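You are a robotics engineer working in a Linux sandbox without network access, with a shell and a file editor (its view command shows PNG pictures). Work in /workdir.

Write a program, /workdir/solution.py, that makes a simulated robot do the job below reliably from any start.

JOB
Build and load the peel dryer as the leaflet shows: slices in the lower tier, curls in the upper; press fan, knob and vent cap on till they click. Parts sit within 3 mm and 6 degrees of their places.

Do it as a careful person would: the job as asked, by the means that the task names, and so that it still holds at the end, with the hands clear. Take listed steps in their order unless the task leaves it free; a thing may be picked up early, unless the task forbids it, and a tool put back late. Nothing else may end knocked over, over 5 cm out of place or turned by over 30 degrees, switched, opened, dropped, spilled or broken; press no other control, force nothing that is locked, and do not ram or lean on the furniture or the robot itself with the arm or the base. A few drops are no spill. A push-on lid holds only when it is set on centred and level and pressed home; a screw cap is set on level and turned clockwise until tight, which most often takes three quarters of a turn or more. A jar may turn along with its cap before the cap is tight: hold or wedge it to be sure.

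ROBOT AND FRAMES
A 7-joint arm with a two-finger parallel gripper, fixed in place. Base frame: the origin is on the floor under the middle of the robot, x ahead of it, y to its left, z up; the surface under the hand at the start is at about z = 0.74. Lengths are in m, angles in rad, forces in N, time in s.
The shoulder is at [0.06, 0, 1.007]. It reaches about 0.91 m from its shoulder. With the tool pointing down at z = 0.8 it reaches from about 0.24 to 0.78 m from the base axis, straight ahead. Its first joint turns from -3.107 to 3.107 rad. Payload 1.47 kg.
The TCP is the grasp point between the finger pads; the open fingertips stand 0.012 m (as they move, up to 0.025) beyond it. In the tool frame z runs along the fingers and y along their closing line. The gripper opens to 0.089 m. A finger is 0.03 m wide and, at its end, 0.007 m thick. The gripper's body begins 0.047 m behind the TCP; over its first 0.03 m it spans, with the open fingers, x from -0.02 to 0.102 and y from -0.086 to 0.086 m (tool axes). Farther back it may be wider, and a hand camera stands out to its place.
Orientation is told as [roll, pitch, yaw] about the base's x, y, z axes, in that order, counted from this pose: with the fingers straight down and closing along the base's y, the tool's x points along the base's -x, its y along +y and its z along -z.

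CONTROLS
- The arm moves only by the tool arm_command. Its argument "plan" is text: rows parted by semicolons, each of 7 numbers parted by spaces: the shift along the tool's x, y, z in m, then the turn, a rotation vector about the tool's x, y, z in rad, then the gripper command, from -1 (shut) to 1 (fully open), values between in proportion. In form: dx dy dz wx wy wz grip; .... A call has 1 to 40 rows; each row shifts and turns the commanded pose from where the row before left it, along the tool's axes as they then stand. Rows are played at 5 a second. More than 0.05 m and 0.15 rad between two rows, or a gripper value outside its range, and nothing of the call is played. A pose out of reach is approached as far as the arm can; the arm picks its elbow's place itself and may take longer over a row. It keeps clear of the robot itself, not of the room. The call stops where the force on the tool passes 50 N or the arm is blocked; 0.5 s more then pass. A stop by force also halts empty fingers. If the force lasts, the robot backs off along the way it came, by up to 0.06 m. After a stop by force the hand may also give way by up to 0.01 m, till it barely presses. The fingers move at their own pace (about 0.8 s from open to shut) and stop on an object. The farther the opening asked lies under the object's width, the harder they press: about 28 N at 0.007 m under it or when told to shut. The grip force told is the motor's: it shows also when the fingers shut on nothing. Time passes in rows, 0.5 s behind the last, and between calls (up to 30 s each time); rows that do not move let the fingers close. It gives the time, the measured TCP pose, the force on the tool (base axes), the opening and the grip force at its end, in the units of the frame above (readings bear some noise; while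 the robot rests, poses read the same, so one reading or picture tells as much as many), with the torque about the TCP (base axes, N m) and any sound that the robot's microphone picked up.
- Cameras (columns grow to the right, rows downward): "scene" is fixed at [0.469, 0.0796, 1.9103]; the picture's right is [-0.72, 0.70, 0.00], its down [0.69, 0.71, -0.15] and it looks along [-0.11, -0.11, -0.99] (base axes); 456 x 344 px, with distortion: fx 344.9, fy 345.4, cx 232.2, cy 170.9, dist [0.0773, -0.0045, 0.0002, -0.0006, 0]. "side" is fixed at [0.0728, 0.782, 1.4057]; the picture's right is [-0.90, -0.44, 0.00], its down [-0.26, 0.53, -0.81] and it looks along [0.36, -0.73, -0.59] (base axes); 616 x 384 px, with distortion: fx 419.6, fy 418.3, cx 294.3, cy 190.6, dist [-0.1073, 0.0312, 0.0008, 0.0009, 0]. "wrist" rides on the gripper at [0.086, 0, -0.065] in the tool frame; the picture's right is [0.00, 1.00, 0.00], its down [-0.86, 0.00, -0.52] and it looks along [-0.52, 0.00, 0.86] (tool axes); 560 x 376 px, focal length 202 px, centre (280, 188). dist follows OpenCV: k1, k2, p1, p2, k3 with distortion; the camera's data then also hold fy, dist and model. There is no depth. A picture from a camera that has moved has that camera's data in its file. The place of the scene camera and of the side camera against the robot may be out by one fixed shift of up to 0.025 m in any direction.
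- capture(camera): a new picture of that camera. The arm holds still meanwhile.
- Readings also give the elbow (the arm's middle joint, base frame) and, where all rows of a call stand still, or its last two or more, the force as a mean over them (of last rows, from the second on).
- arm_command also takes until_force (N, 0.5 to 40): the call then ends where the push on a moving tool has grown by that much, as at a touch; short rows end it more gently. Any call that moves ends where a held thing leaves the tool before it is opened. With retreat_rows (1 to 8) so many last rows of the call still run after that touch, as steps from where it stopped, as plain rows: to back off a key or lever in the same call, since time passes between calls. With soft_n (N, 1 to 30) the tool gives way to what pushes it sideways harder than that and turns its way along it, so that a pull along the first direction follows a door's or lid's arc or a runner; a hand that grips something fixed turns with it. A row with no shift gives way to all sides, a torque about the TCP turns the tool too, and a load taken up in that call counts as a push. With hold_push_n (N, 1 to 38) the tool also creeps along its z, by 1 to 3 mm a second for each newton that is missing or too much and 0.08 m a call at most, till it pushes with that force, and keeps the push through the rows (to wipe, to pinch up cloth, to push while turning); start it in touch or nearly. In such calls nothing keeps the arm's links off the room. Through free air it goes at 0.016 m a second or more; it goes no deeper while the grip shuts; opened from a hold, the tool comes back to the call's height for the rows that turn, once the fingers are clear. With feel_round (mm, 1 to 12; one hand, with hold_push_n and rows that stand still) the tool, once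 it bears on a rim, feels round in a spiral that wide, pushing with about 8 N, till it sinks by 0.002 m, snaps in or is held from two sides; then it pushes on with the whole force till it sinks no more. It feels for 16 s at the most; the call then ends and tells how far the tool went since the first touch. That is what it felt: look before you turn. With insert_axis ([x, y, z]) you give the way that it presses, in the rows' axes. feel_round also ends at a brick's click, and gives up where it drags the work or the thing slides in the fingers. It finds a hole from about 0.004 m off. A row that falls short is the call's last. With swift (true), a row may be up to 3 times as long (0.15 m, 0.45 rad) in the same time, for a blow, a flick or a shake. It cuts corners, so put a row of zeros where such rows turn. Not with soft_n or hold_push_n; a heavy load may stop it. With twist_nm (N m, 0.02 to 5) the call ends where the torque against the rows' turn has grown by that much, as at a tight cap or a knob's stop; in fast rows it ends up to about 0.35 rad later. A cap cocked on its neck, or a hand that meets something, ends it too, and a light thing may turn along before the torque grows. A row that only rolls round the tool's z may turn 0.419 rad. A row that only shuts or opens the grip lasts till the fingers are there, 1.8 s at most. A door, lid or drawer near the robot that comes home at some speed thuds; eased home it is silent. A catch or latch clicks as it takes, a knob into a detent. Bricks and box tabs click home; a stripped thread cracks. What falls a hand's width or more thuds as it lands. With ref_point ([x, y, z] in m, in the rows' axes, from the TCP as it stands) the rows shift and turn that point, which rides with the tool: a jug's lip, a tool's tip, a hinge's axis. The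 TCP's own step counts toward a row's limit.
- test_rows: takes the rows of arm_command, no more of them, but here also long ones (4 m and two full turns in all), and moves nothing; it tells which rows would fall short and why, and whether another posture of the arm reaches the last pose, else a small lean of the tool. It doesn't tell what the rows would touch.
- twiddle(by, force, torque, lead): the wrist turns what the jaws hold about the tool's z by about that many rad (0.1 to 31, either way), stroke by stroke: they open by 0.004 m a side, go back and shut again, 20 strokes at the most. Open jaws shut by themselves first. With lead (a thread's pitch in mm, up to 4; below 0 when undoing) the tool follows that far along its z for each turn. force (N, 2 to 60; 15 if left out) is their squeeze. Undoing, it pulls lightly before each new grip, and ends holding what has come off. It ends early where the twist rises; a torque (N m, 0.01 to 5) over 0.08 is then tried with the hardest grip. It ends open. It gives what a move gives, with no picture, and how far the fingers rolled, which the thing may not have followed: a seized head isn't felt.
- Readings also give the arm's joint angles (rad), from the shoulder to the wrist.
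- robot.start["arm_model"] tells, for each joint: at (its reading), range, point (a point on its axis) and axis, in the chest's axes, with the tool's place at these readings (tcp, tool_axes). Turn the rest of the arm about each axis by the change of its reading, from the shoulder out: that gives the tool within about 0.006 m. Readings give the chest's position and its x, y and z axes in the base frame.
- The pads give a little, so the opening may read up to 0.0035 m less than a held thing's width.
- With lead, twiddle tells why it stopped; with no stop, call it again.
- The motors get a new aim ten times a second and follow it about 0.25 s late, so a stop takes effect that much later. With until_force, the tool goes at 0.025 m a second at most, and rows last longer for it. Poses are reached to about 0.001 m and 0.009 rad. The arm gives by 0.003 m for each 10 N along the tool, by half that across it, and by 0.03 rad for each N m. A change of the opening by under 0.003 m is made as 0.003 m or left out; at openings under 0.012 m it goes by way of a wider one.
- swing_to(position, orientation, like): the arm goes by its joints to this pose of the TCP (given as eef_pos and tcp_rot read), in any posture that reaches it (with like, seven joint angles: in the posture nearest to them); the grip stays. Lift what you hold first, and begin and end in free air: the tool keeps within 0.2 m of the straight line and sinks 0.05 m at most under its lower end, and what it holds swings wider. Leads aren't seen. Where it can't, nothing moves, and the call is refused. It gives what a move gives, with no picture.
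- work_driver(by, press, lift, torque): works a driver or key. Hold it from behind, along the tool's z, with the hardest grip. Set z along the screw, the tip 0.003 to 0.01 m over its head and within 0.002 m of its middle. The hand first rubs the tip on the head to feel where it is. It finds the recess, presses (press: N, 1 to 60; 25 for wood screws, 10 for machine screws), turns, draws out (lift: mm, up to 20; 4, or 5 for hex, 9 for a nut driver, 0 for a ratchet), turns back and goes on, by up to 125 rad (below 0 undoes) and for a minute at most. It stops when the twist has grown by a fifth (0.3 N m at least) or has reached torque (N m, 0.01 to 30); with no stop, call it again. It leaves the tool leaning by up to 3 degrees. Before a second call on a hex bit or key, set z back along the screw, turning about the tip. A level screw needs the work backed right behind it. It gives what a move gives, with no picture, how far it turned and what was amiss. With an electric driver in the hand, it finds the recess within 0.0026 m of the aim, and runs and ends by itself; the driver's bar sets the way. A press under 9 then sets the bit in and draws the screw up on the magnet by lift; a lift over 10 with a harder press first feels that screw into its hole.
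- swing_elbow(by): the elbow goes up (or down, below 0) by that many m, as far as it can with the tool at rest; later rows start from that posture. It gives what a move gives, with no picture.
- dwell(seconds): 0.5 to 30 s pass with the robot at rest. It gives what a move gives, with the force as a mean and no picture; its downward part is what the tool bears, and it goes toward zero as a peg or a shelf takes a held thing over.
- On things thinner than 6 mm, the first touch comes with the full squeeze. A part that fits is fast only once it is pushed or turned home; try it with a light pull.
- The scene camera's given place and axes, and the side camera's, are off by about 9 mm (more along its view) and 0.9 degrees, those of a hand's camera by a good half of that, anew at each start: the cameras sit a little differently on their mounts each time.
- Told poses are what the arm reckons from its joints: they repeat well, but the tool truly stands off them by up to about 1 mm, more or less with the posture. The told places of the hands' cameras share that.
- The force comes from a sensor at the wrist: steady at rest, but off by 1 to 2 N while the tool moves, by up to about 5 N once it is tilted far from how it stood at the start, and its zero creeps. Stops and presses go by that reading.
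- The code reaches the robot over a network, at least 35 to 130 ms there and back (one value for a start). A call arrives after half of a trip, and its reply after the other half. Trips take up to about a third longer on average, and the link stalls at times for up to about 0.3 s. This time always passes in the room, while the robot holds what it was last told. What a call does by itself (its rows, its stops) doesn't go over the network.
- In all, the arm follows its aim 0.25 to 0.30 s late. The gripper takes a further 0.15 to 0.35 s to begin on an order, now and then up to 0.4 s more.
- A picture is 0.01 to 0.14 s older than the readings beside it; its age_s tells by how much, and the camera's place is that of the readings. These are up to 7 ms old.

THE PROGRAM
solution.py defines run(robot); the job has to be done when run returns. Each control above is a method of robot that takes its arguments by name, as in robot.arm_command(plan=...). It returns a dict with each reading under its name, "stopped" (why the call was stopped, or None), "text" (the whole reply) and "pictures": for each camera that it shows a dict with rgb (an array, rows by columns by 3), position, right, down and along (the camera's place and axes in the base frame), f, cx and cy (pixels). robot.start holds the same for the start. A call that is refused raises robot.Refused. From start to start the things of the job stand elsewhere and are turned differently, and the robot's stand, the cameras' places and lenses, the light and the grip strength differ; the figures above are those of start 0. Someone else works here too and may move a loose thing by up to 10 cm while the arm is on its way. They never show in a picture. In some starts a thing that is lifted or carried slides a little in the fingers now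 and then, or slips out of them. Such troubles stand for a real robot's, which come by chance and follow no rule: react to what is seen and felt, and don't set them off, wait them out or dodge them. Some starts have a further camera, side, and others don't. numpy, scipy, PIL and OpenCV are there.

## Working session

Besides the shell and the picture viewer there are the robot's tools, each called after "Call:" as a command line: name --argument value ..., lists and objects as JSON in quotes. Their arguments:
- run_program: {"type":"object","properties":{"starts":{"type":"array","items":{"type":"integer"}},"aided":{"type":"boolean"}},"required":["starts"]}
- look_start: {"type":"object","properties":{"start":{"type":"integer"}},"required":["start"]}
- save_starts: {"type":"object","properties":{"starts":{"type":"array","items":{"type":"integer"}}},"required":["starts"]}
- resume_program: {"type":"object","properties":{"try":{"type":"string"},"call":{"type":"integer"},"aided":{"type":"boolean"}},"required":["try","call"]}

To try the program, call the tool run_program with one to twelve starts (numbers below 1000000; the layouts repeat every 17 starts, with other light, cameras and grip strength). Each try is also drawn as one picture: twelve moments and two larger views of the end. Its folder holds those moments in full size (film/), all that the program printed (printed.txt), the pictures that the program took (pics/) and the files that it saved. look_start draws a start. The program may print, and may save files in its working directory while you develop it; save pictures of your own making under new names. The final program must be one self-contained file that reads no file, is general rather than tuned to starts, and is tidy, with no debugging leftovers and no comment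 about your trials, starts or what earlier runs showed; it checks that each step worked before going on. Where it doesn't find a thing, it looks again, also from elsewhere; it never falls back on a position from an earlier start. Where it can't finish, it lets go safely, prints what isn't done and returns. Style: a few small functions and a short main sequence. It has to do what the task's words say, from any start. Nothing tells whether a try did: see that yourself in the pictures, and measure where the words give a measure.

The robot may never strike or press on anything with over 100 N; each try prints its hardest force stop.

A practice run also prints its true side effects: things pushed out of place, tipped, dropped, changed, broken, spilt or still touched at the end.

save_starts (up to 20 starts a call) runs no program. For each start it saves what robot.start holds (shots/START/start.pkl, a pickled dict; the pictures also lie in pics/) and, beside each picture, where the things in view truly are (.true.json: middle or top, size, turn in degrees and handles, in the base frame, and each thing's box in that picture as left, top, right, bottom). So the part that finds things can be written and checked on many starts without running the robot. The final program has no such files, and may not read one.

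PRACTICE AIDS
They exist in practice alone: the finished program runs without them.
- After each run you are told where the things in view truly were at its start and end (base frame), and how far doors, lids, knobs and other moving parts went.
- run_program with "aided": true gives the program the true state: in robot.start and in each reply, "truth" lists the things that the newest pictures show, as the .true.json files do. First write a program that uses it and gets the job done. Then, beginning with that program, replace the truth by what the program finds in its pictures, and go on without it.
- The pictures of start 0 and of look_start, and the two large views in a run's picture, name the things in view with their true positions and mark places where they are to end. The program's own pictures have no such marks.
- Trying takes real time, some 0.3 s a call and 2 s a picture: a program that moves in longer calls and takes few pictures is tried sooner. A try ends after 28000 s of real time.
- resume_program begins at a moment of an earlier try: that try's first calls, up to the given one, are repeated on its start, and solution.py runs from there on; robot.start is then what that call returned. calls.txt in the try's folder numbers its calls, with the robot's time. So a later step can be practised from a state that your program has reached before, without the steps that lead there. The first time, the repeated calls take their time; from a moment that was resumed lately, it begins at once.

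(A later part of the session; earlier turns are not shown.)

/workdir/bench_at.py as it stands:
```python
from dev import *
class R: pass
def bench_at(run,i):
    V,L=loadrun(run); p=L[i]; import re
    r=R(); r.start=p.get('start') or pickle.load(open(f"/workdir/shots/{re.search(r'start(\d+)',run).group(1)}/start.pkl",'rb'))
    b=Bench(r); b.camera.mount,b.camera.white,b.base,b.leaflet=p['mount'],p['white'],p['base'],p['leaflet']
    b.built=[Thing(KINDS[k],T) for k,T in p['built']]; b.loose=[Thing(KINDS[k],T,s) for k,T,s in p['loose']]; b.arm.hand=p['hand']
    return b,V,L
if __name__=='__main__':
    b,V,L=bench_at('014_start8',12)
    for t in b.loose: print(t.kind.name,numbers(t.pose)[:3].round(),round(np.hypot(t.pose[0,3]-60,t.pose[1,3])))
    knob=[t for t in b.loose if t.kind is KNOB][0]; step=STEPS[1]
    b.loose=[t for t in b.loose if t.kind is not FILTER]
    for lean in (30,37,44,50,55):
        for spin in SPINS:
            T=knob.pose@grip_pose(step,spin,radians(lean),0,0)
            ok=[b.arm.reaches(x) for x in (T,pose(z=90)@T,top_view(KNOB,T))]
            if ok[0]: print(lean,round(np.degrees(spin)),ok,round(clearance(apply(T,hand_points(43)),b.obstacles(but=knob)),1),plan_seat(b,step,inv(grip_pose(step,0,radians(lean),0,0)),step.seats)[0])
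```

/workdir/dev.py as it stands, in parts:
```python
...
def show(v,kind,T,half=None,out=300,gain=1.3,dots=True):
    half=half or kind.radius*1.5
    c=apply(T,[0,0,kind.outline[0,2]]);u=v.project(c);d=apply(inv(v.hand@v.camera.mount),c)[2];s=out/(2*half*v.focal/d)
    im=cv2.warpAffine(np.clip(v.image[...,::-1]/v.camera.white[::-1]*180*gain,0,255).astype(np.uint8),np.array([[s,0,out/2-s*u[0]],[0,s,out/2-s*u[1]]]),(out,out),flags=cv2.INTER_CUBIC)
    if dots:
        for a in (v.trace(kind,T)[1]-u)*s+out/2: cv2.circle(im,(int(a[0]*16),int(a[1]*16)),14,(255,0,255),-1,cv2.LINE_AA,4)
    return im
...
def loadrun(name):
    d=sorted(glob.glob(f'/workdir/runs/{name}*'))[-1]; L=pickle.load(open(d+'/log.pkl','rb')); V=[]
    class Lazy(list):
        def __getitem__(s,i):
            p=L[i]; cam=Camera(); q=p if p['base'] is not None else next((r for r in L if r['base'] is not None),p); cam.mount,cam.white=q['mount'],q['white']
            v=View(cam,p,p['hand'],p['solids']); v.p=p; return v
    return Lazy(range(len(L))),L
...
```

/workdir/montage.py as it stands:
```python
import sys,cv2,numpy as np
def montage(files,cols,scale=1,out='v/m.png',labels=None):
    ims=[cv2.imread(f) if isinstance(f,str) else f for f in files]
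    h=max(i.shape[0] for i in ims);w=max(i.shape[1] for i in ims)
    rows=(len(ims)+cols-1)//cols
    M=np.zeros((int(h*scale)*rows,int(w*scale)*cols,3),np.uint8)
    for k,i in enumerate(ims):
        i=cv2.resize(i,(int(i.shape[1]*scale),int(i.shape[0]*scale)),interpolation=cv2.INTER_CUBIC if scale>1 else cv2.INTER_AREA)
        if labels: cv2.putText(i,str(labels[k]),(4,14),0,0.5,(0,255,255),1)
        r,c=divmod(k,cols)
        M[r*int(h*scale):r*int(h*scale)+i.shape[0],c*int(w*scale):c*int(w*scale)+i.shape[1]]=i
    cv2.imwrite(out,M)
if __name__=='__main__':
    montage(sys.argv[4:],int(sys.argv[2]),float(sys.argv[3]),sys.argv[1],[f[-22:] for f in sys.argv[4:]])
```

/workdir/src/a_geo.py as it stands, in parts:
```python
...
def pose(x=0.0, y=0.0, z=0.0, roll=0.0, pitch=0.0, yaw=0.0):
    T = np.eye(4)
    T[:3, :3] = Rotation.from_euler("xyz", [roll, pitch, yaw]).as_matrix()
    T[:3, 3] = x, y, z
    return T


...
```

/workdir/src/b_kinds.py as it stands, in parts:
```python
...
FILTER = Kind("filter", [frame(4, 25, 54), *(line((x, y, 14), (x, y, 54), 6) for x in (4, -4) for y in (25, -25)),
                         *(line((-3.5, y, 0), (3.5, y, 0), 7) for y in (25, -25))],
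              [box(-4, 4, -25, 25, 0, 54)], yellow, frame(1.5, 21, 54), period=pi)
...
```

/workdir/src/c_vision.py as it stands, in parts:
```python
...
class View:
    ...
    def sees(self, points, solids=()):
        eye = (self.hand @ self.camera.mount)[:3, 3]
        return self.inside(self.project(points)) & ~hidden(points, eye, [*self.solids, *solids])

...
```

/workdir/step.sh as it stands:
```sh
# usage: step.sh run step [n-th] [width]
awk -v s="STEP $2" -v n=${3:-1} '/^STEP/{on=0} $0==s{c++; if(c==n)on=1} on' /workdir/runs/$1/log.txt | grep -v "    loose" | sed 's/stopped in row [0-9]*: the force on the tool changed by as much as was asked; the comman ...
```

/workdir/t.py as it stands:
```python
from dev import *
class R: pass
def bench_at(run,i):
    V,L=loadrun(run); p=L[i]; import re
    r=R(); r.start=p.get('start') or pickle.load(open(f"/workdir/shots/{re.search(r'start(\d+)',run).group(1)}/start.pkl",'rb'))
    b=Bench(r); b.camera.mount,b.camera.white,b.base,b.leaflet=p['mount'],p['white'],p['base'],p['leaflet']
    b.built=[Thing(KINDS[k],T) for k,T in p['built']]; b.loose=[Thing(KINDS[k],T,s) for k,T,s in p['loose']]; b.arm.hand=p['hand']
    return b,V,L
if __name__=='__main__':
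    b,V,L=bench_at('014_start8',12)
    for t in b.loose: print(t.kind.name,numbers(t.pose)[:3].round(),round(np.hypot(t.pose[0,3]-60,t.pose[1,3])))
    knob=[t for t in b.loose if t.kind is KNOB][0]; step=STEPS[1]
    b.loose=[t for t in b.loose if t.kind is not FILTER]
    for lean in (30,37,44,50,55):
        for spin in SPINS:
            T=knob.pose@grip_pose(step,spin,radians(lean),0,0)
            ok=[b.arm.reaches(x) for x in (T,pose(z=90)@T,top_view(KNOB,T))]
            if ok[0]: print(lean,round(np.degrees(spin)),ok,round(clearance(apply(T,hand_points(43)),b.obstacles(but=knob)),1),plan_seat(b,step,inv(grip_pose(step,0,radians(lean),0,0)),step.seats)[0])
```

Call:
run_program --starts '[0,1,4,8]' --aided true

```text
start 0: the program ran to its end; ended at 936 s after 476 calls; force stops 0; side effects: none; picture: runs/018_start0/film.png
truly, at the start (base frame, m): peel dryer base middle [0.44, -0.029, 0.776], turned -88.0 degrees; air filter middle [0.568, -0.431, 0.775], turned -90.0 degrees; fan guard middle [0.351, 0.175, 0.756], turned -94.0 degrees; drying tier middle [0.362, 0.344, 0.768], turned -94.0 degrees; mandarin slice middle [0.363, -0.186, 0.759], turned -90.0 degrees; mandarin slice middle [0.363, -0.266, 0.759], turned -90.0 degrees; mandarin slice middle [0.363, -0.346, 0.759], turned -90.0 degrees; mandarin slice middle [0.363, -0.426, 0.759], turned -90.0 degrees; drying tier middle [0.521, 0.164, 0.768], turned -94.0 degrees; peel curl middle [0.425, -0.196, 0.759], turned -1.0 degrees; peel curl middle [0.296, -0.288, 0.759], turned 116.0 degrees; peel curl middle [0.497, -0.335, 0.759], turned -44.0 degrees; peel curl middle [0.432, -0.415, 0.759], turned -52.0 degrees; dryer lid middle [0.53, 0.376, 0.759], turned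 8.0 degrees; fan middle [0.676, -0.332, 0.75], turned 19.0 degrees; vent cap middle [0.736, -0.41, 0.75], turned 69.0 degrees
truly, at the end (base frame, m): peel dryer base middle [0.44, -0.029, 0.776], turned -88.0 degrees; air filter middle [0.466, -0.099, 0.773], turned -89.0 degrees; fan guard middle [0.463, -0.021, 0.796], turned -179.0 degrees; drying tier middle [0.463, -0.022, 0.86], turned -179.0 degrees; mandarin slice middle [0.495, -0.052, 0.816], turned -118.0 degrees; mandarin slice middle [0.432, 0.01, 0.816], turned -119.0 degrees; mandarin slice middle [0.493, 0.011, 0.816], turned 32.0 degrees; mandarin slice middle [0.433, -0.054, 0.816], turned -30.0 degrees; drying tier middle [0.463, -0.021, 0.826], turned -89.0 degrees; peel curl middle [0.495, -0.051, 0.857], turned -14.0 degrees; peel curl middle [0.494, 0.011, 0.857], turned -152.0 degrees; peel curl middle [0.431, 0.009, 0.857], turned -58.0 degrees; peel curl middle [0.433, -0.053, 0.857], turned 40.0 degrees; dryer lid middle [0.462, -0.021, 0.885], turned 1.0 degrees; fan middle [0.464, -0.021, 0.775], turned 6.0 degrees; vent cap middle [0.462, -0.021, 0.897], turned 102.0 degrees
The dryer is built and loaded.
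real 866 cpu 214 pics 106

start 1: the program ran to its end; ended at 2665 s after 953 calls; force stops 0; side effects: dryer vent on the floor; picture: runs/018_start1/film.png
truly, at the start (base frame, m): peel dryer base middle [0.403, 0.353, 0.776], turned -45.0 degrees; air filter middle [0.742, 0.132, 0.775], turned -45.0 degrees; fan guard middle [0.171, 0.371, 0.756], turned 144.0 degrees; drying tier middle [0.036, 0.51, 0.768], turned 49.0 degrees; mandarin slice middle [0.424, 0.161, 0.759], turned -45.0 degrees; mandarin slice middle [0.48, 0.104, 0.759], turned -45.0 degrees; mandarin slice middle [0.537, 0.047, 0.759], turned -45.0 degrees; mandarin slice middle [0.593, -0.009, 0.759], turned -45.0 degrees; drying tier middle [0.309, 0.523, 0.768], turned -45.0 degrees; peel curl middle [0.398, 0.069, 0.756], turned -35.0 degrees; peel curl middle [0.571, -0.082, 0.756], turned 37.0 degrees; peel curl middle [0.498, 0.189, 0.759], turned 94.0 degrees; peel curl middle [0.548, 0.15, 0.759], turned -36.0 degrees; dryer lid middle [0.159, 0.675, 0.759], turned -51.0 degrees; fan middle [0.568, 0.332, 0.758], turned -56.0 degrees; vent cap middle [0.706, 0.18, 0.758], turned -103.0 degrees
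truly, at the end (base frame, m): 
Trying again: the part slipped out of the fingers.
Trying again: no filter was found that can be gripped.
Trying again: no filter was found that can be gripped.
Trying again: no filter was found that can be gripped.
SKIP the filter could not be fitted
Trying again: the tier does not go in.
Trying again: there is no way to grip the curl.
Trying again: the part slipped out of the fingers.
Trying again: no cap was found that can be gripped.
Trying again: no cap was found that can be gripped.
Trying again: no cap was found that can be gripped.
SKIP the cap could not be fitted
The dryer is built and loaded.
real 3321 cpu 1859 pics 331

start 4: the program ran to its end; ended at 1221 s after 591 calls; force stops 0; side effects: none; picture: runs/018_start4/film.png
truly, at the start (base frame, m): peel dryer base middle [0.391, 0.279, 0.776], turned 128.0 degrees; air filter middle [0.774, 0.094, 0.775], turned -45.0 degrees; fan guard middle [0.224, 0.367, 0.756], turned -45.0 degrees; drying tier middle [0.057, 0.544, 0.768], turned -139.0 degrees; mandarin slice middle [0.456, 0.124, 0.759], turned -45.0 degrees; mandarin slice middle [0.512, 0.067, 0.759], turned -45.0 degrees; mandarin slice middle [0.568, 0.01, 0.759], turned -45.0 degrees; mandarin slice middle [0.624, -0.047, 0.759], turned -45.0 degrees; drying tier middle [0.344, 0.487, 0.768], turned -45.0 degrees; peel curl middle [0.556, 0.11, 0.759], turned 61.0 degrees; peel curl middle [0.62, 0.155, 0.759], turned 57.0 degrees; peel curl middle [0.499, -0.013, 0.759], turned -115.0 degrees; peel curl middle [0.701, -0.017, 0.759], turned 29.0 degrees; dryer lid middle [0.242, 0.612, 0.759], turned -127.0 degrees; fan middle [0.633, 0.264, 0.758], turned 70.0 degrees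; vent cap middle [0.691, 0.215, 0.758], turned 61.0 degrees
truly, at the end (base frame, m): peel dryer base middle [0.391, 0.279, 0.776], turned 129.0 degrees; air filter middle [0.329, 0.319, 0.773], turned -51.0 degrees; fan guard middle [0.378, 0.257, 0.796], turned -51.0 degrees; drying tier middle [0.378, 0.257, 0.86], turned 128.0 degrees; mandarin slice middle [0.372, 0.213, 0.816], turned 52.0 degrees; mandarin slice middle [0.382, 0.3, 0.816], turned 38.0 degrees; mandarin slice middle [0.422, 0.253, 0.816], turned -52.0 degrees; mandarin slice middle [0.334, 0.261, 0.816], turned -52.0 degrees; drying tier middle [0.378, 0.257, 0.826], turned -52.0 degrees; peel curl middle [0.382, 0.3, 0.857], turned 128.0 degrees; peel curl middle [0.421, 0.252, 0.857], turned 35.0 degrees; peel curl middle [0.373, 0.212, 0.857], turned -61.0 degrees; peel curl middle [0.334, 0.261, 0.857], turned 22.0 degrees; dryer lid middle [0.377, 0.256, 0.885], turned -142.0 degrees; fan middle [0.378, 0.257, 0.775], turned -161.0 degrees; vent cap middle [0.377, 0.256, 0.897], turned 174.0 degrees
Trying again: there is no way to grip the knob.
Trying again: there is no way to grip the knob.
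Trying again: the part slipped out of the fingers.
Trying again: the arm cannot swing there.
The dryer is built and loaded.
real 1222 cpu 417 pics 136

start 8: the program ran to its end; ended at 1129 s after 587 calls; force stops 0; side effects: none; picture: runs/018_start8/film.png
truly, at the start (base frame, m): peel dryer base middle [0.531, 0.344, 0.776], turned -36.0 degrees; air filter middle [0.883, 0.132, 0.775], turned -45.0 degrees; fan guard middle [0.278, 0.452, 0.756], turned -35.0 degrees; drying tier middle [0.168, 0.581, 0.768], turned -44.0 degrees; mandarin slice middle [0.565, 0.161, 0.759], turned -45.0 degrees; mandarin slice middle [0.622, 0.104, 0.759], turned -45.0 degrees; mandarin slice middle [0.678, 0.047, 0.759], turned -45.0 degrees; mandarin slice middle [0.735, -0.009, 0.759], turned -45.0 degrees; drying tier middle [0.45, 0.523, 0.768], turned -45.0 degrees; peel curl middle [0.64, 0.235, 0.759], turned -45.0 degrees; peel curl middle [0.672, 0.157, 0.759], turned -54.0 degrees; peel curl middle [0.642, -0.014, 0.759], turned 37.0 degrees; peel curl middle [0.733, 0.188, 0.759], turned -81.0 degrees; dryer lid middle [0.312, 0.668, 0.759], turned 127.0 degrees; fan middle [0.703, 0.288, 0.758], turned 168.0 degrees; vent cap middle [0.796, 0.25, 0.758], turned -4.0 degrees
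truly, at the end (base frame, m): peel dryer base middle [0.531, 0.344, 0.776], turned -36.0 degrees; air filter middle [0.602, 0.322, 0.773], turned -36.0 degrees; fan guard middle [0.538, 0.368, 0.796], turned -36.0 degrees; drying tier middle [0.54, 0.368, 0.86], turned -126.0 degrees; mandarin slice middle [0.496, 0.362, 0.816], turned -21.0 degrees; mandarin slice middle [0.583, 0.376, 0.816], turned -92.0 degrees; mandarin slice middle [0.532, 0.412, 0.816], turned 23.0 degrees; mandarin slice middle [0.546, 0.324, 0.816], turned 54.0 degrees; drying tier middle [0.539, 0.368, 0.826], turned -36.0 degrees; peel curl middle [0.497, 0.361, 0.857], turned -51.0 degrees; peel curl middle [0.582, 0.375, 0.857], turned -59.0 degrees; peel curl middle [0.546, 0.325, 0.857], turned 137.0 degrees; peel curl middle [0.533, 0.411, 0.857], turned 5.0 degrees; dryer lid middle [0.539, 0.368, 0.885], turned 54.0 degrees; fan middle [0.538, 0.368, 0.775], turned 147.0 degrees; vent cap middle [0.539, 0.368, 0.897], turned 37.0 degrees
Trying again: the filter does not go in.
The dryer is built and loaded.
real 1035 cpu 247 pics 122
```

```bash
cd /workdir
cp -r src old/src_v2; cp t.py bench_at.py; sh step.sh 018_start1 filter 1 170 | head -24; sh step.sh 018_start1 cap 1 170 | head -24
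```

```text
STEP filter
  take call 20
    grip plan [0.0,0.0,71.8,0.0,0.0,-90.0] part [741.2,131.9,747.8,0.0,0.0,-44.8] cpu 0.1
    pic 10 call 22 t 65.6 [706.5,95.8,969.0,-0.2,0.1,-134.8]
      grip 24 -> 23.5 0.0
    grip plan [0.0,0.0,71.8,0.0,0.0,-90.0] part [741.7,132.2,747.6,0.0,0.0,-44.9] cpu 0.1
    pic 11 call 25 t 71.6 [742.0,131.7,865.3,-0.2,0.1,-134.7]
    grip plan [0.0,0.0,71.8,0.0,0.0,-90.0] part [741.8,132.1,747.6,0.0,0.0,-45.0] cpu 0.1
      move (2.5,) 5N True left [-0.2,0.1,0.0] F [0.0,0.3,-0.1]
      grip 0 -> 8.1 28.3
  seat_part call 30
      heard thud stopped the held thing left the tool; the commanded pose is now the measured one [0.4,4.2,1.7] [-0.41,0.06,-0.01]
   !! travel the part slipped out of the fingers
   !! seat_part the part slipped out of the fingers
  recover call 31
  let_go call 31
      grip 17 -> 16.8 0.1
    pic 12 call 36 t 90.9 [435.9,284.5,896.3,0.0,11.6,-133.3]
    pic 13 call 38 t 92.3 [494.1,346.4,865.8,-0.1,11.3,-133.4]
    track base [0.7,-0.2,0.8,-0.0,0.0,0.0] 0.84
  inspect 0 built
  take call 38
    grip plan [0.0,0.0,71.8,0.0,0.0,-90.0] part [741.8,132.1,747.6,0.0,0.0,-45.0] cpu 0.1
    pic 14 call 40 t 96.1 [706.1,97.5,969.1,-0.2,0.0,-134.9]
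STEP cap
  take call 742
    grip plan [0.0,0.0,35.1,0.0,0.0,180.0] part [704.8,181.7,748.8,0.0,-0.0,18.4] cpu 0.2
    pic 235 call 744 t 1906.8 [657.0,167.0,934.8,0.1,0.0,-161.6]
      grip 54 -> 53.5 0.1
    grip plan [0.0,0.0,35.1,0.0,0.0,180.0] part [706.1,179.8,748.7,0.0,0.0,18.4] cpu 0.1
    pic 236 call 747 t 1912.2 [706.4,179.9,828.7,0.1,-0.1,-161.6]
    grip plan [0.0,0.0,35.1,0.0,0.0,180.0] part [706.2,179.7,749.7,0.0,0.0,18.4] cpu 0.1
      move (2.5,) 5N True left [-0.2,-0.0,0.1] F [0.6,-0.6,-0.8]
      grip 30 -> 37.2 22.2
  seat_part call 752
      heard thud stopped the held thing left the tool; the commanded pose is now the measured one [0.0,-0.7,-1.6] [0.07,0.01,0.0]
   !! travel the part slipped out of the fingers
   !! seat_part the part slipped out of the fingers
  recover call 753
  let_go call 753
      heard thud,thud stopped None [0.7,-0.5,-1.1] [0.05,0.1,-0.01]
      grip 47 -> 46.5 0.0
    pic 237 call 758 t 1931.2 [379.5,339.3,1038.0,-0.1,11.6,-133.2]
    pic 238 call 760 t 1932.6 [438.2,401.6,1007.8,-0.1,11.3,-133.3]
    track lid [-0.2,0.8,0.1,0.1,-0.0,0.4] 0.83
  inspect 0 built
  take call 760
    grip plan [0.0,0.0,35.1,0.0,0.0,180.0] part [706.2,179.7,749.7,0.0,0.0,18.4] cpu 0.2
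```

View /workdir/runs/018_start1/film.png

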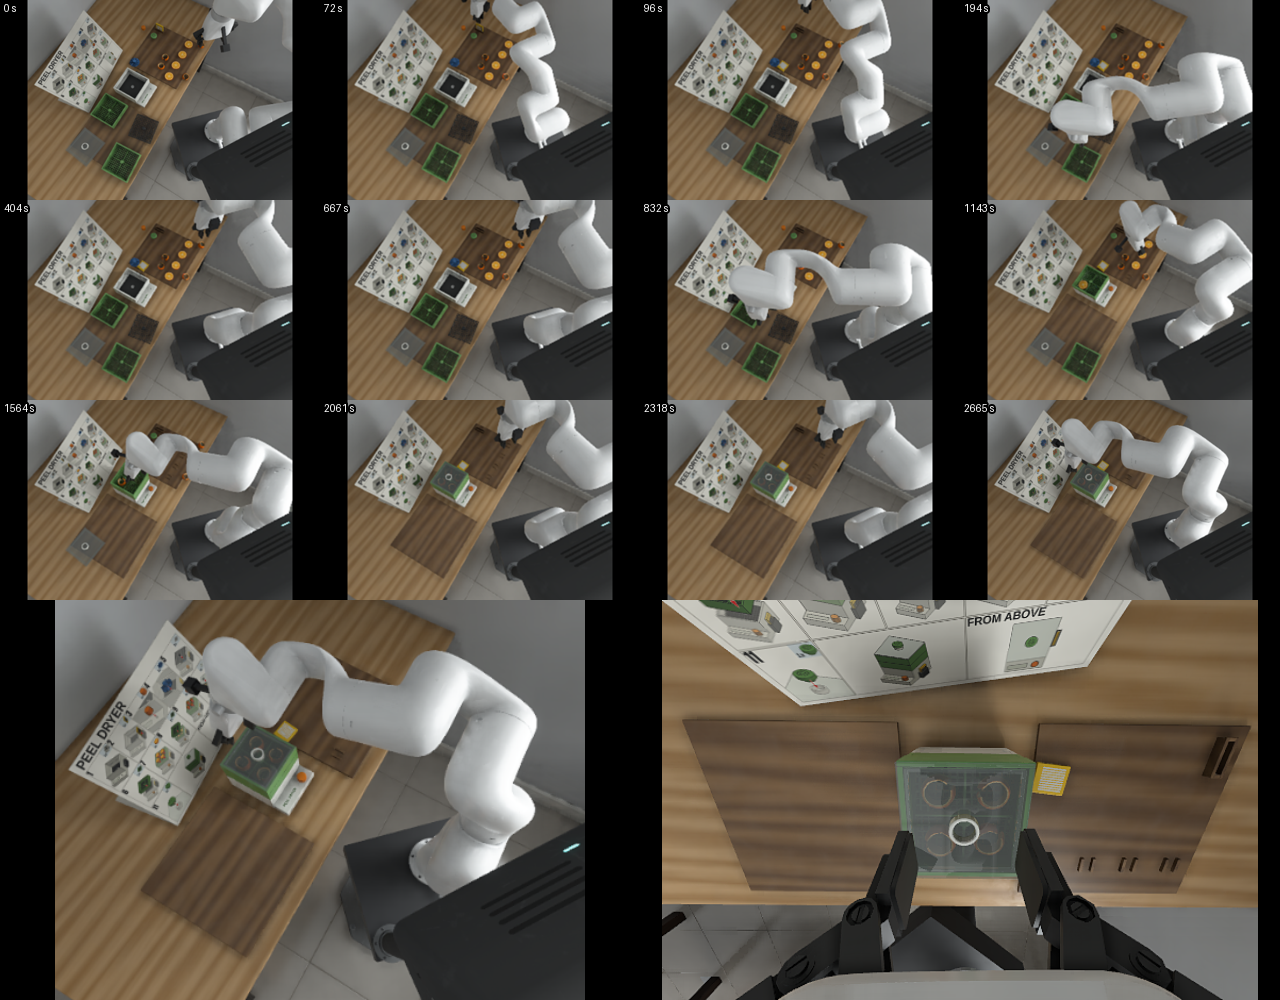

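```bash
cd /workdir; cat > t.py <<'EOF'
from dev import *
V,L=loadrun('018_start1')
tr=[t for t in L[20]['truth'] or [] if 'filter' in t['name']]
for i in range(10,40):
    tr=[t for t in L[i]['truth'] or [] if 'filter' in t['name']]
    if tr: print(i,tr[0]); 
    if tr and i>12: break
c=np.multiply(tr[0]['centre'],1000)
cands=[]
for i in range(13,len(L)):
    eye=(L[i]['hand']@L[i]['mount'])[:3,3]; d=norm(eye-c)
    if d<230:
        v=V[i]
        if v.sees(c[None]+[0,0,5])[0]: cands.append((d,i))
cands.sort(); print(cands[:6])
ims=[show(V[i],FILTER,pose(*c-[0,0,54]),half=50,out=330,dots=False) for d,i in cands[:4]]
ims+=[show(V[i],FILTER,pose(742,132,748-20),half=50,out=330,dots=False) for i in (10,11)]
V0,L0=loadrun('018_start8')
for i in (13,15): 
    p=L0[i]; 
    ims.append(show(V0[i],FILTER,p['hand']@p['held'][1]@pose(z=-25) if p['held'] else pose(882,134,728),half=50,out=330,dots=False))
cv2.imwrite('v/a.png',np.vstack([np.hstack(ims[:4]),np.hstack(ims[4:8])]))
EOF
python t.py; for x in "018_start4 knob 1" "018_start1 tier 1" "018_start1 tier 2"; do echo == $x; sh step.sh $x 150 | grep -E "grip plan|!!|lower|pressed|found" | head -14; done; grep -n -B3 -A8 "slipped" runs/018_start4/log.txt | cut -c1-150 | head -30
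```

```text
10 {'name': 'air filter', 'centre': [0.742, 0.132, 0.775], 'size': [0.008, 0.05, 0.054], 'yaw': -45.0, 'tilt': 0, 'foot_top_z': [0.748, 0.802]}
11 {'name': 'air filter', 'centre': [0.742, 0.132, 0.775], 'size': [0.008, 0.05, 0.054], 'yaw': -45.0, 'tilt': 0, 'foot_top_z': [0.748, 0.802]}
12 {'name': 'air filter', 'centre': [0.53, 0.29, 0.752], 'size': [0.008, 0.05, 0.054], 'yaw': 51.0, 'tilt': 90, 'foot_top_z': [0.748, 0.756]}
13 {'name': 'air filter', 'centre': [0.53, 0.29, 0.752], 'size': [0.008, 0.05, 0.054], 'yaw': 51.0, 'tilt': 90, 'foot_top_z': [0.748, 0.756]}
[(np.float64(168.07904890317704), 185), (np.float64(198.25988740678778), 145), (np.float64(207.92537751097538), 191), (np.float64(208.8647284281924), 109), (np.float64(227.66199958001954), 119), (np.float64(229.46341543950354), 41)]
== 018_start4 knob 1
   !! plan_grip there is no way to grip the knob
    grip plan [-1.1,1.1,33.4,0.0,-20.0,135.0] part [749.7,195.9,747.2,-15.5,-22.5,5.4] cpu 1.7
   !! plan_grip there is no way to grip the knob
   !! take there is no way to grip the knob
   !! plan_grip there is no way to grip the knob
    grip plan [-2.0,0.0,32.0,0.0,-10.0,180.0] part [751.3,198.3,746.9,4.3,-31.1,2.6] cpu 1.5
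    grip plan [1.1,1.1,33.4,-0.0,-20.0,45.0] part [747.0,195.0,745.6,-17.3,2.9,1.4] cpu 2.3
   !! plan_grip there is no way to grip the knob
   !! take there is no way to grip the knob
   !! plan_grip there is no way to grip the knob
    grip plan [1.7,-1.0,34.0,0.0,-30.0,150.0] part [751.3,196.3,749.6,-14.4,-41.3,5.7] cpu 2.1
    grip plan [1.4,-1.4,32.0,0.0,10.0,135.0] part [745.5,196.9,755.3,-0.0,0.0,0.0] cpu 0.5
    grip plan [1.4,-1.4,32.0,0.0,10.0,135.0] part [747.8,198.0,745.8,-0.0,0.0,-0.0] cpu 0.2
    lower 0 True [1.7,1.3,4.0,0.3,0.1,-0.2]
== 018_start1 tier 1
    grip plan [0.0,0.0,42.5,0.0,0.0,-75.0] part [309.8,521.9,750.8,-0.0,-0.1,-44.9] cpu 0.1
    grip plan [0.0,0.0,42.5,0.0,0.0,-75.0] part [309.4,523.6,748.6,0.0,0.0,-45.1] cpu 0.1
    grip plan [0.0,0.0,42.5,0.0,0.0,-75.0] part [309.3,523.0,748.7,0.0,-0.0,-44.9] cpu 0.1
    lower 0 True [0.8,0.2,0.8,0.0,0.2,0.0]
    found tier [0.3,-0.5,0.2,0.0,-0.0,0.1] 0.84
== 018_start1 tier 2
    grip plan [0.0,0.0,42.5,0.0,0.0,-60.0] part [35.5,511.1,746.5,0.0,0.0,-41.4] cpu 0.1
    grip plan [0.0,0.0,42.5,0.0,0.0,-60.0] part [35.9,510.1,747.7,-0.0,-0.0,-41.4] cpu 0.1
    grip plan [0.0,0.0,42.5,0.0,0.0,-60.0] part [35.9,509.6,748.1,0.0,0.0,-41.4] cpu 0.1
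    lower 0 False [2.1,0.5,4.0,-0.0,0.2,0.0]
    lower 1 False [-1.5,1.4,4.0,0.8,-0.3,1.2]
    lower 2 False [0.8,-1.3,3.8,-0.6,-0.4,-0.4]
    lower 3 False [-0.5,1.1,3.6,0.5,0.1,-0.2]
    lower 4 False [0.1,0.4,3.5,0.5,-0.1,0.2]
    lower 5 False [0.8,-0.7,3.3,1.2,0.4,-0.6]
   !! seat_part the tier does not go in
    grip plan [0.0,0.0,42.5,0.0,0.0,-60.0] part [35.9,509.6,748.1,0.0,0.0,-41.4] cpu 0.1
    grip plan [0.0,0.0,42.5,0.0,0.0,-60.0] part [33.8,508.6,747.9,-0.0,-0.0,-44.3] cpu 0.1
    grip plan [0.0,0.0,42.5,0.0,0.0,-60.0] part [33.9,508.7,747.9,-0.0,0.0,-44.2] cpu 0.1
    lower 0 True [0.5,0.2,0.0,-0.2,-0.5,0.1]
550-      move (2.5,) {'until_force': 5} True left [-0.5, -0.0, -0.6] F [-0.3, 0.8, 1.1]
551-      grip 37.2 -> 37.7 17.0
552-      heard None stopped stopped in row 5: the held thing left the tool; the commanded pose is now the measured one [-0.2, 0.7, -0.3] [-0.11, -0.0
553:   !! move the part slipped out of the fingers
554:   !! take the part slipped out of the fingers
555-  recover call 469
556-  let_go call 469
557-      grip 44.0 -> 44.4 0.0
558-    pic 112 call 474 t 996.5 [339.4, 225.5, 997.0, -0.1, 11.5, -141.0]
559-    pic 113 call 476 t 997.8 [405.7, 279.4, 966.5, -0.1, 11.2, -141.1]
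560-    track tier [0.2, 0.2, -0.1, 0.0, 0.0, 0.1] 0.81
561-    found curl [0.8, 0.1, -1.2, 0.0, -0.0, -0.0] 0.81
562-    found curl [2.5, -1.4, -0.6, 0.0, -0.0, -0.0] 0.8
```

View /workdir/v/a.png

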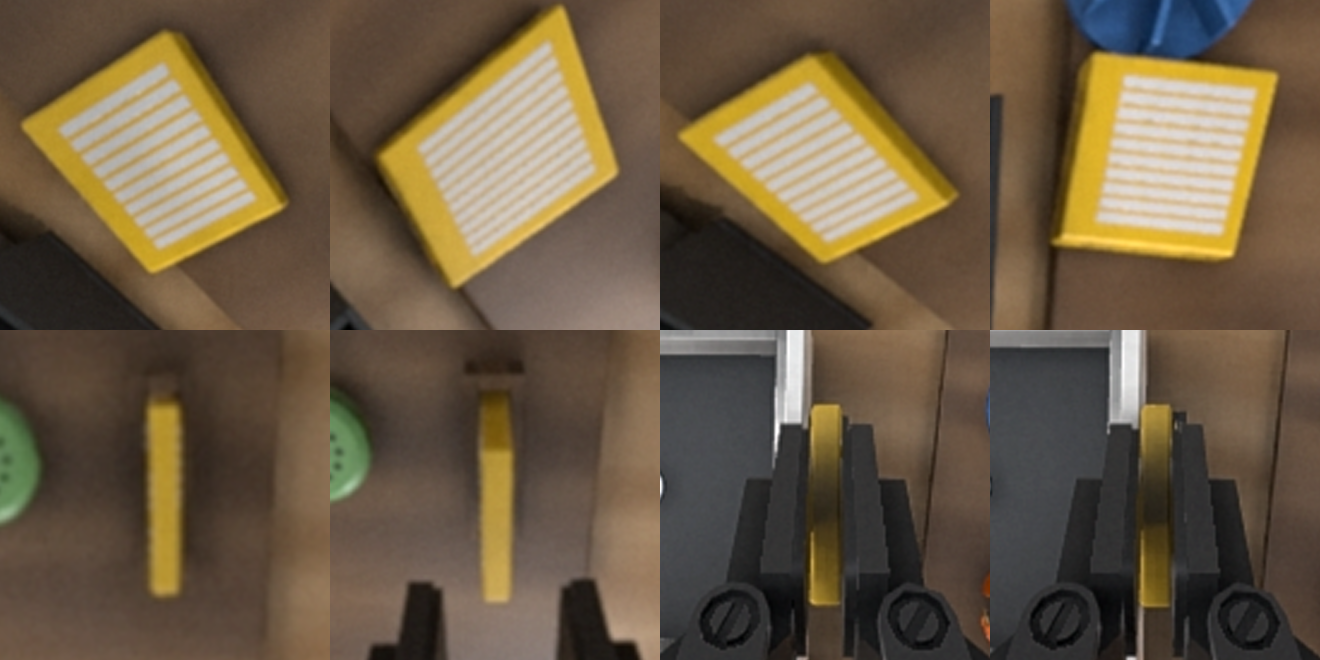

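```bash
cd /workdir; sh step.sh 018_start1 tier 2 175 | sed -n 8,44p; sed -n 528,575p runs/018_start4/log.txt | grep -v loose | cut -c1-140
```

```text
    grip plan [0.0,0.0,42.5,0.0,0.0,-60.0] part [35.9,509.6,748.1,0.0,0.0,-41.4] cpu 0.1
      move (2.5,) 5N True left [0.6,0.5,-0.2] F [0.4,-1.0,-0.6]
      grip 8 -> 16.0 18.0
  seat_part call 466
    pic 156 call 468 t 1301.5 [406.0,347.5,963.2,0.0,0.0,-104.7]
    held [0.2,-0.2,0.1] [-0.3,0.1,0.0] 0.7 open 16.0 18.5 true [0.4,-0.3,-0.6]
    track tier [-0.1,0.3,-0.2,-0.0,0.0,-0.1] 0.51
      move (5,) 4N True left [0.4,0.8,0.5] F [0.3,-0.9,-1.8]
    pic 157 call 470 t 1306.4 [414.0,374.4,902.3,-0.1,-0.1,-105.2]
    held [0.0,0.0,-0.0] [-0.0,0.0,0.0] 0.74 open 16.0 18.0 true [0.3,-0.3,0.3]
    track tier [-0.1,0.2,-0.1,0.0,-0.0,-0.1] 0.62
      move (1,) 12N True left [-0.5,0.9,-0.3] F [0.5,-0.9,-1.8]
      move (1,) 12N True left [-0.6,1.2,-0.5] F [0.3,-1.0,-0.6]
      move (1,) 12N True left [1.4,-0.3,-0.5] F [-2.5,0.1,-0.4]
      move (1,) 12N True left [0.3,0.9,-1.7] F [-0.3,1.3,0.4]
      move (1,) 12N True left [-1.4,0.9,-2.3] F [0.4,-0.6,3.1]
    pic 158 call 476 t 1317.3 [415.8,374.5,886.8,-0.3,0.1,-105.0]
    held [0.0,0.1,0.0] [-0.3,1.0,-0.0] 0.61 open 16.0 18.4 true [-0.2,-1.2,-4.1]
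       TOUCH [-1.0,-1.0,0.1] [0.18,0.0,0.02]
      move (0.6,) 3N False left [-2.0,1.2,-8.1] F [-1.0,-1.0,0.1]
    pic 159 call 478 t 1319.0 [415.4,374.2,886.8,-0.2,0.0,-105.1]
    held [-0.2,-0.0,0.0] [0.1,-0.1,-0.0] 0.55 open 16.0 18.4 true [0.5,-1.6,-4.1]
    lower 0 False [2.1,0.5,4.0,-0.0,0.2,0.0]
      move (5,) 4N True left [0.5,-0.1,-0.5] F [0.2,-1.0,-1.9]
    pic 160 call 481 t 1321.6 [412.9,375.5,903.2,-0.2,0.1,-105.0]
    held [-0.0,-0.1,-0.0] [0.1,-0.0,-0.0] 0.65 open 16.0 18.8 true [0.6,-1.0,-4.5]
    track tier [0.0,0.7,-0.1,-0.0,0.0,-1.3] 0.59
      move (1,) 12N True left [-0.0,-0.8,0.6] F [0.4,-1.0,-1.6]
      move (1,) 12N True left [-0.2,-0.1,-0.9] F [0.8,-1.0,-0.4]
      move (1,) 12N True left [-1.6,0.9,0.2] F [3.2,-2.2,-0.6]
      move (1,) 12N True left [0.3,0.2,-1.7] F [0.8,-2.2,1.3]
      move (1,) 12N True left [0.6,-1.2,-2.2] F [-0.9,-2.0,3.9]
    pic 161 call 487 t 1333.2 [413.4,377.8,886.7,0.0,0.1,-106.3]
    held [0.2,0.3,1.1] [-0.3,0.3,-0.0] 0.63 open 16.0 18.0 true [0.3,-2.0,-4.0]
       TOUCH [0.2,-1.7,0.3] [0.19,0.07,-0.01]
      move (0.6,) 3N False left [0.6,-1.1,-8.0] F [0.2,-1.7,0.3]
    pic 162 call 489 t 1335.1 [413.3,377.7,886.7,0.0,0.2,-106.3]
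    track tier [-0.1, -0.0, 0.2, 0.0, 0.0, -0.1] 0.85
      move (2,) {'until_force': 3} True left [-0.7, -0.4, 0.3] F [-0.2, 0.2, -0.4]
      heard None stopped stopped in row 14: the force on the tool changed by as much as was asked; the commanded pose now lies on the row's 
      move (0.6,) {'until_force': 3} False left [-0.3, -0.7, -0.0] F [-0.1, 0.2, 0.1]
    lower 0 True [0.7, 0.1, 3.0, -0.1, 0.0, -0.1]
  let_go call 453
      grip 44.0 -> 44.4 0.0
    pic 108 call 458 t 948.3 [339.8, 226.1, 997.1, 0.0, 11.7, -141.3]
    pic 109 call 460 t 949.5 [405.4, 278.8, 966.5, 0.1, 11.4, -141.2]
    track tier [0.2, 0.1, -0.0, -0.0, -0.0, -0.1] 0.8
    found curl [0.5, 0.1, -0.9, 0.0, -0.0, -0.0] 0.82
    found curl [0.3, 0.1, -0.4, 0.0, -0.0, -0.0] 0.79
    found curl [1.3, -1.8, 0.0, 0.0, -0.0, -0.0] 0.77
  inspect 2 built
  take call 460
    grip plan [10.2, -10.2, 36.1, -0.0, 44.0, -45.0] part [373.6, 215.9, 847.0, -0.0, -0.0, 128.4] cpu 5.5
    pic 110 call 462 t 962.8 [391.4, 369.4, 956.7, -0.2, 43.9, 83.2]
      grip 49.5 -> 49.2 0.0
    grip plan [10.2, -10.2, 36.1, -0.0, 44.0, -45.0] part [373.5, 216.3, 846.8, -0.0, -0.0, 128.4] cpu 5.5
    pic 111 call 465 t 973.5 [379.2, 261.2, 915.0, -0.1, 43.9, 83.3]
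    grip plan [4.9, -4.9, 32.4, 0.0, 0.0, -45.0] part [373.3, 215.7, 846.0, -0.0, -0.0, 128.4] cpu 5.2
      move (2.5,) {'until_force': 5} True left [-0.5, -0.0, -0.6] F [-0.3, 0.8, 1.1]
      grip 37.2 -> 37.7 17.0
      heard None stopped stopped in row 5: the held thing left the tool; the commanded pose is now the measured one [-0.2, 0.7, -0.3] [-0.11
   !! move the part slipped out of the fingers
   !! take the part slipped out of the fingers
  recover call 469
  let_go call 469
      grip 44.0 -> 44.4 0.0
    pic 112 call 474 t 996.5 [339.4, 225.5, 997.0, -0.1, 11.5, -141.0]
    pic 113 call 476 t 997.8 [405.7, 279.4, 966.5, -0.1, 11.2, -141.1]
    track tier [0.2, 0.2, -0.1, 0.0, 0.0, 0.1] 0.81
    found curl [0.8, 0.1, -1.2, 0.0, -0.0, -0.0] 0.81
    found curl [2.5, -1.4, -0.6, 0.0, -0.0, -0.0] 0.8
    found curl [0.3, 0.2, -0.7, 0.0, -0.0, -0.0] 0.78
  inspect 2 built
  take call 476
    grip plan [10.2, -10.2, 36.1, -0.0, 44.0, -45.0] part [372.4, 216.5, 846.2, -0.0, -0.0, 128.6] cpu 5.4
    pic 114 call 478 t 1010.5 [390.2, 370.2, 956.1, 0.3, 43.9, 83.8]
      grip 49.5 -> 49.2 0.0
    grip plan [10.2, -10.2, 36.1, -0.0, 44.0, -45.0] part [372.0, 216.9, 846.1, -0.0, -0.0, 128.6] cpu 5.5
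    pic 115 call 481 t 1020.7 [377.5, 261.6, 914.5, 0.0, 43.9, 83.6]
    grip plan [10.2, -10.2, 36.1, -0.0, 44.0, -45.0] part [372.1, 216.7, 845.9, -0.0, -0.0, 128.6] cpu 5.4
      move (2.5,) {'until_force': 5} True left [-0.3, -0.8, -1.0] F [-0.2, 1.5, 0.9]
      grip 37.2 -> 37.4 0.1
      grip 43.5 -> 43.3 0.1
```

```bash
cd /workdir; for r in 018_start0 018_start1 018_start4 018_start8; do for s in slice curl; do echo "$r $s: lower $(sh step.sh $r $s 1 | grep lower | sed 's/.*\[\([^,]*,[^,]*,[^,]*\),.*/(\1)/' | tr '\n' ' ')"; echo "     found $(sh step.sh $r $s 1 | grep found | tail -4 | sed 's/.*\[\([^,]*,[^,]*,[^,]*\),.*/(\1)/' | tr '\n' ' ')  grips $(sh step.sh $r $s 1 | grep -E "grip (4[0-7]|3[0-9])" | grep -v "grip 4[34]" | sed 's/ *grip //; s/ -> [0-9.]* /:/' | tr '\n' ' ')"; done; done; grep -h "held.*true \[" runs/018_*/log.txt | sed 's/.*true //' | python -c "
import sys,numpy as np
a=np.array([eval(l) for l in sys.stdin]); print(len(a),np.median(a,0),np.percentile(abs(a-np.median(a,0)),[50,90,97],axis=0))"; for r in 018_start0 018_start1 018_start4 018_start8; do grep -E "^STEP|lower|pressed|feel" runs/$r/log.txt | awk '/STEP/{printf " | %s",$2} /lower/{printf " %s",substr($3,1,1)} /pressed/{printf " P%s%s",substr($2,1,1),$NF} /feel /{printf " feel"}'; echo; done
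```

```text
018_start0 slice: lower (-0.1,0.5,7.4) (0.0,0.4,6.4) (0.4,0.0,6.6) (0.3,0.5,6.5) 
     found (0.4,-0.5,-0.7) (-0.3,-0.3,-0.6) (0.4,0.4,-0.7) (-0.5,1.1,-0.7)   grips 46.7:3.5 46.7:3.4 46.7:3.4 46.7:2.5 45.9:3.7 
018_start0 curl: lower (0.4,0.2,2.8) (-0.5,0.3,2.4) (0.6,-0.7,1.9) (0.3,-0.0,2.6) 
     found (-0.4,-0.4,-0.7) (-0.1,0.0,-0.7) (-0.6,1.1,-1.3) (-0.6,0.3,-1.3)   grips 37.2:4.1 37.2:5.1 37.2:3.4 37.2:4.4 
018_start1 slice: lower (-0.0,-0.1,6.6) (-0.4,0.6,6.8) (0.4,-0.1,7.0) (0.4,0.6,7.1) 
     found (0.1,0.9,-1.2) (-1.5,2.2,0.1) (0.3,0.0,-0.5) (0.4,1.6,0.5)   grips 46.7:0.1 45.7:4.2 46.7:2.2 45.7:3.4 46.7:3.4 46.7:3.0 46.1:4.4 
018_start1 curl: lower (0.3,-0.7,3.2) (-0.5,-0.8,2.9) (0.1,0.4,2.6) (-0.4,-0.1,3.4) 
     found (-0.4,0.3,-1.1) (0.2,0.7,-1.0) (1.2,-1.8,-0.3) (1.0,0.3,-1.4)   grips 37.2:3.3 37.2:3.4 37.2:2.2 36.2:3.2 37.2:3.8 
018_start4 slice: lower (0.0,0.0,7.6) (-0.6,-0.5,6.7) (-0.1,0.1,7.9) (-0.2,0.2,6.8) 
     found (0.6,-1.2,-0.5) (-0.3,0.6,-0.7) (-0.4,0.2,-0.7) (1.0,0.2,-0.7)   grips 46.7:2.2 45.7:3.9 46.7:2.4 45.8:3.3 46.7:3.0 46.1:2.2 45.2:5.7 46.7:2.8 46.0:4.1 
018_start4 curl: lower (0.5,0.3,3.6) (0.2,-0.4,3.2) (0.7,0.1,3.0) (-0.2,-0.2,3.4) 
     found (0.8,0.6,-1.8) (0.3,0.9,-0.8) (0.2,0.1,-1.1) (-0.2,0.1,-1.0)   grips 37.2:3.5 37.2:2.8 36.5:4.4 37.2:4.0 37.2:17.0 37.2:0.1 36.2:0.5 35.2:1.9 34.2:4.3 37.2:3.2 
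018_start8 slice: lower (1.1,0.0,7.8) (-0.2,-0.0,7.1) (0.1,0.1,7.1) (-0.2,0.7,7.0) 
     found (0.6,0.3,-0.5) (0.8,1.1,-0.8) (0.1,0.7,-1.1) (-0.1,1.7,-0.5)   grips 46.7:2.9 46.1:3.8 46.7:3.3 46.7:4.6 46.7:2.4 45.8:3.7 
018_start8 curl: lower (0.1,-0.4,3.2) (0.0,0.5,4.2) (-0.5,0.4,3.6) (0.1,-0.2,3.1) 
     found (-0.1,-0.1,-2.0) (0.5,-0.7,-0.9) (0.8,0.1,-0.1) (-0.8,-0.4,-0.5)   grips 37.2:3.8 37.2:3.4 37.2:1.8 36.2:3.5 37.2:3.4 
173 [ 0.2 -0.3 -0.6] [[0.4   0.5   0.6  ]
 [1.18  1.2   1.98 ]
 [2.104 1.5   3.4  ]]
 | filter T PT12.4 | knob T PT31.5 | fan T PT19.4 | guard T | tier T | slice T T T T | tier T | curl T T T T | lid T | cap T PT21.7
 | filter | knob T PT19.5 | fan feel T PT23.0 | guard T | tier T | slice T T T T | tier F F F F F F T | curl T T T T | lid T | cap
 | filter T PT34.8 | knob feel T PT22.0 | fan feel T PT26.9 | guard T | tier T | slice T T T T | tier T | curl T T T T | lid T | cap T PT26.9
 | filter F F F F F F T PT40.3 | knob feel T PT27.2 | fan T PT21.4 | guard T | tier T | slice T T T T | tier T | curl T T T T | lid T | cap T PT12.8
```

```bash
cd /workdir; sh step.sh 018_start8 filter 1 150 | sed -n 12,75p | grep -v "pic \|track\|held"
```

```text
      move (5,) 4N True left [0.0,-0.9,-0.7] F [-1.4,-0.8,-0.9]
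      move (1,) 12N True left [-0.2,-0.1,-0.5] F [-1.4,-0.6,-1.0]
      move (1,) 12N True left [-0.7,-0.1,-4.7] F [-3.5,-2.2,5.9]
      move (1,) 12N True left [-0.6,-0.2,-3.9] F [-3.4,-2.5,6.6]
      move (1,) 12N True left [-2.1,0.9,-5.9] F [-2.7,-2.9,8.8]
      move (1,) 12N True left [-1.6,2.4,-5.9] F [-3.8,-5.4,11.8]
      move (1,) 12N True left [-2.4,0.7,-6.1] F [-2.6,-4.3,14.0]
      move (1,) 12N True left [0.0,-0.8,0.3] F [0.5,-0.5,7.4]
    lower 0 False [0.2,1.2,27.6,0.4,-0.3,-0.2]
      move (5,) 4N True left [1.1,-0.5,3.4] F [-1.5,-0.9,-1.0]
      move (1,) 12N True left [0.8,-0.8,1.9] F [-1.7,-1.2,2.7]
      move (1,) 12N True left [-0.2,0.5,-3.1] F [-3.0,-2.8,8.6]
      move (1,) 12N True left [0.1,0.3,-2.5] F [-3.1,-2.7,8.4]
      move (1,) 12N True left [-1.7,1.7,-4.6] F [-3.8,-5.0,11.8]
      move (1,) 12N True left [-1.5,3.2,-4.6] F [-5.9,-7.7,15.6]
      move (1,) 12N True left [-1.8,2.5,-4.6] F [-3.4,-7.5,15.7]
      move (1,) 12N True left [-1.9,2.6,-5.8] F [-4.1,-8.1,18.6]
    lower 1 False [3.7,0.6,33.8,0.9,-0.6,-0.7]
      move (5,) 4N True left [2.9,-2.4,11.4] F [-0.4,-2.0,-1.6]
      move (1,) 12N True left [1.4,-2.4,3.5] F [-2.2,-2.0,6.0]
      move (1,) 12N True left [-0.0,-0.6,-1.5] F [-4.0,-4.0,10.4]
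      move (1,) 12N True left [1.1,-0.7,-0.7] F [-4.4,-4.1,10.6]
      move (1,) 12N True left [-0.5,0.5,-2.7] F [-5.1,-6.3,15.0]
      move (1,) 12N True left [0.0,2.9,-3.0] F [-8.3,-9.7,18.1]
      move (1,) 12N True left [-2.1,-0.2,-4.6] F [-2.5,-6.1,17.6]
      move (1,) 12N True left [-1.8,-0.3,-5.8] F [-2.1,-6.3,20.0]
    lower 2 False [2.4,1.4,33.7,0.7,-0.6,-0.0]
      move (5,) 4N True left [2.6,-2.2,12.0] F [0.5,-2.0,0.2]
      move (1,) 12N True left [1.9,-2.1,3.8] F [-2.1,-1.6,6.6]
      move (1,) 12N True left [0.6,-0.1,-1.1] F [-3.8,-4.2,11.9]
      move (1,) 12N True left [1.5,-0.7,-0.7] F [-4.2,-3.8,11.1]
      move (1,) 12N True left [-0.0,1.2,-2.4] F [-5.6,-6.2,14.6]
      move (1,) 12N True left [0.5,3.3,-2.7] F [-8.6,-9.6,18.0]
      move (1,) 12N True left [-0.9,1.3,-3.8] F [-4.4,-7.7,18.7]
      move (1,) 12N True left [-0.9,1.4,-5.0] F [-4.7,-8.2,21.4]
    lower 3 False [3.2,1.1,33.0,0.7,-0.6,0.0]
      move (5,) 4N True left [2.6,-2.3,12.8] F [-0.1,-1.5,-1.3]
      move (1,) 12N True left [0.3,-2.3,4.4] F [-0.8,-1.6,4.5]
      move (1,) 12N True left [0.3,-1.6,-1.2] F [-2.9,-3.6,11.4]
      move (1,) 12N True left [0.9,-1.8,-0.5] F [-3.6,-3.6,11.3]
      move (1,) 12N True left [0.4,-0.1,-2.0] F [-4.8,-5.2,14.2]
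      move (1,) 12N True left [1.4,2.3,-2.2] F [-7.5,-8.3,17.1]
      move (1,) 12N True left [-1.1,-0.4,-3.4] F [-5.6,-6.7,19.1]
      move (1,) 12N True left [-1.2,-0.2,-4.6] F [-4.7,-6.2,21.3]
    lower 4 False [0.5,1.7,32.6,0.8,-0.5,-0.0]
      move (5,) 4N True left [2.2,-1.7,11.8] F [-1.0,-1.2,-1.1]
```

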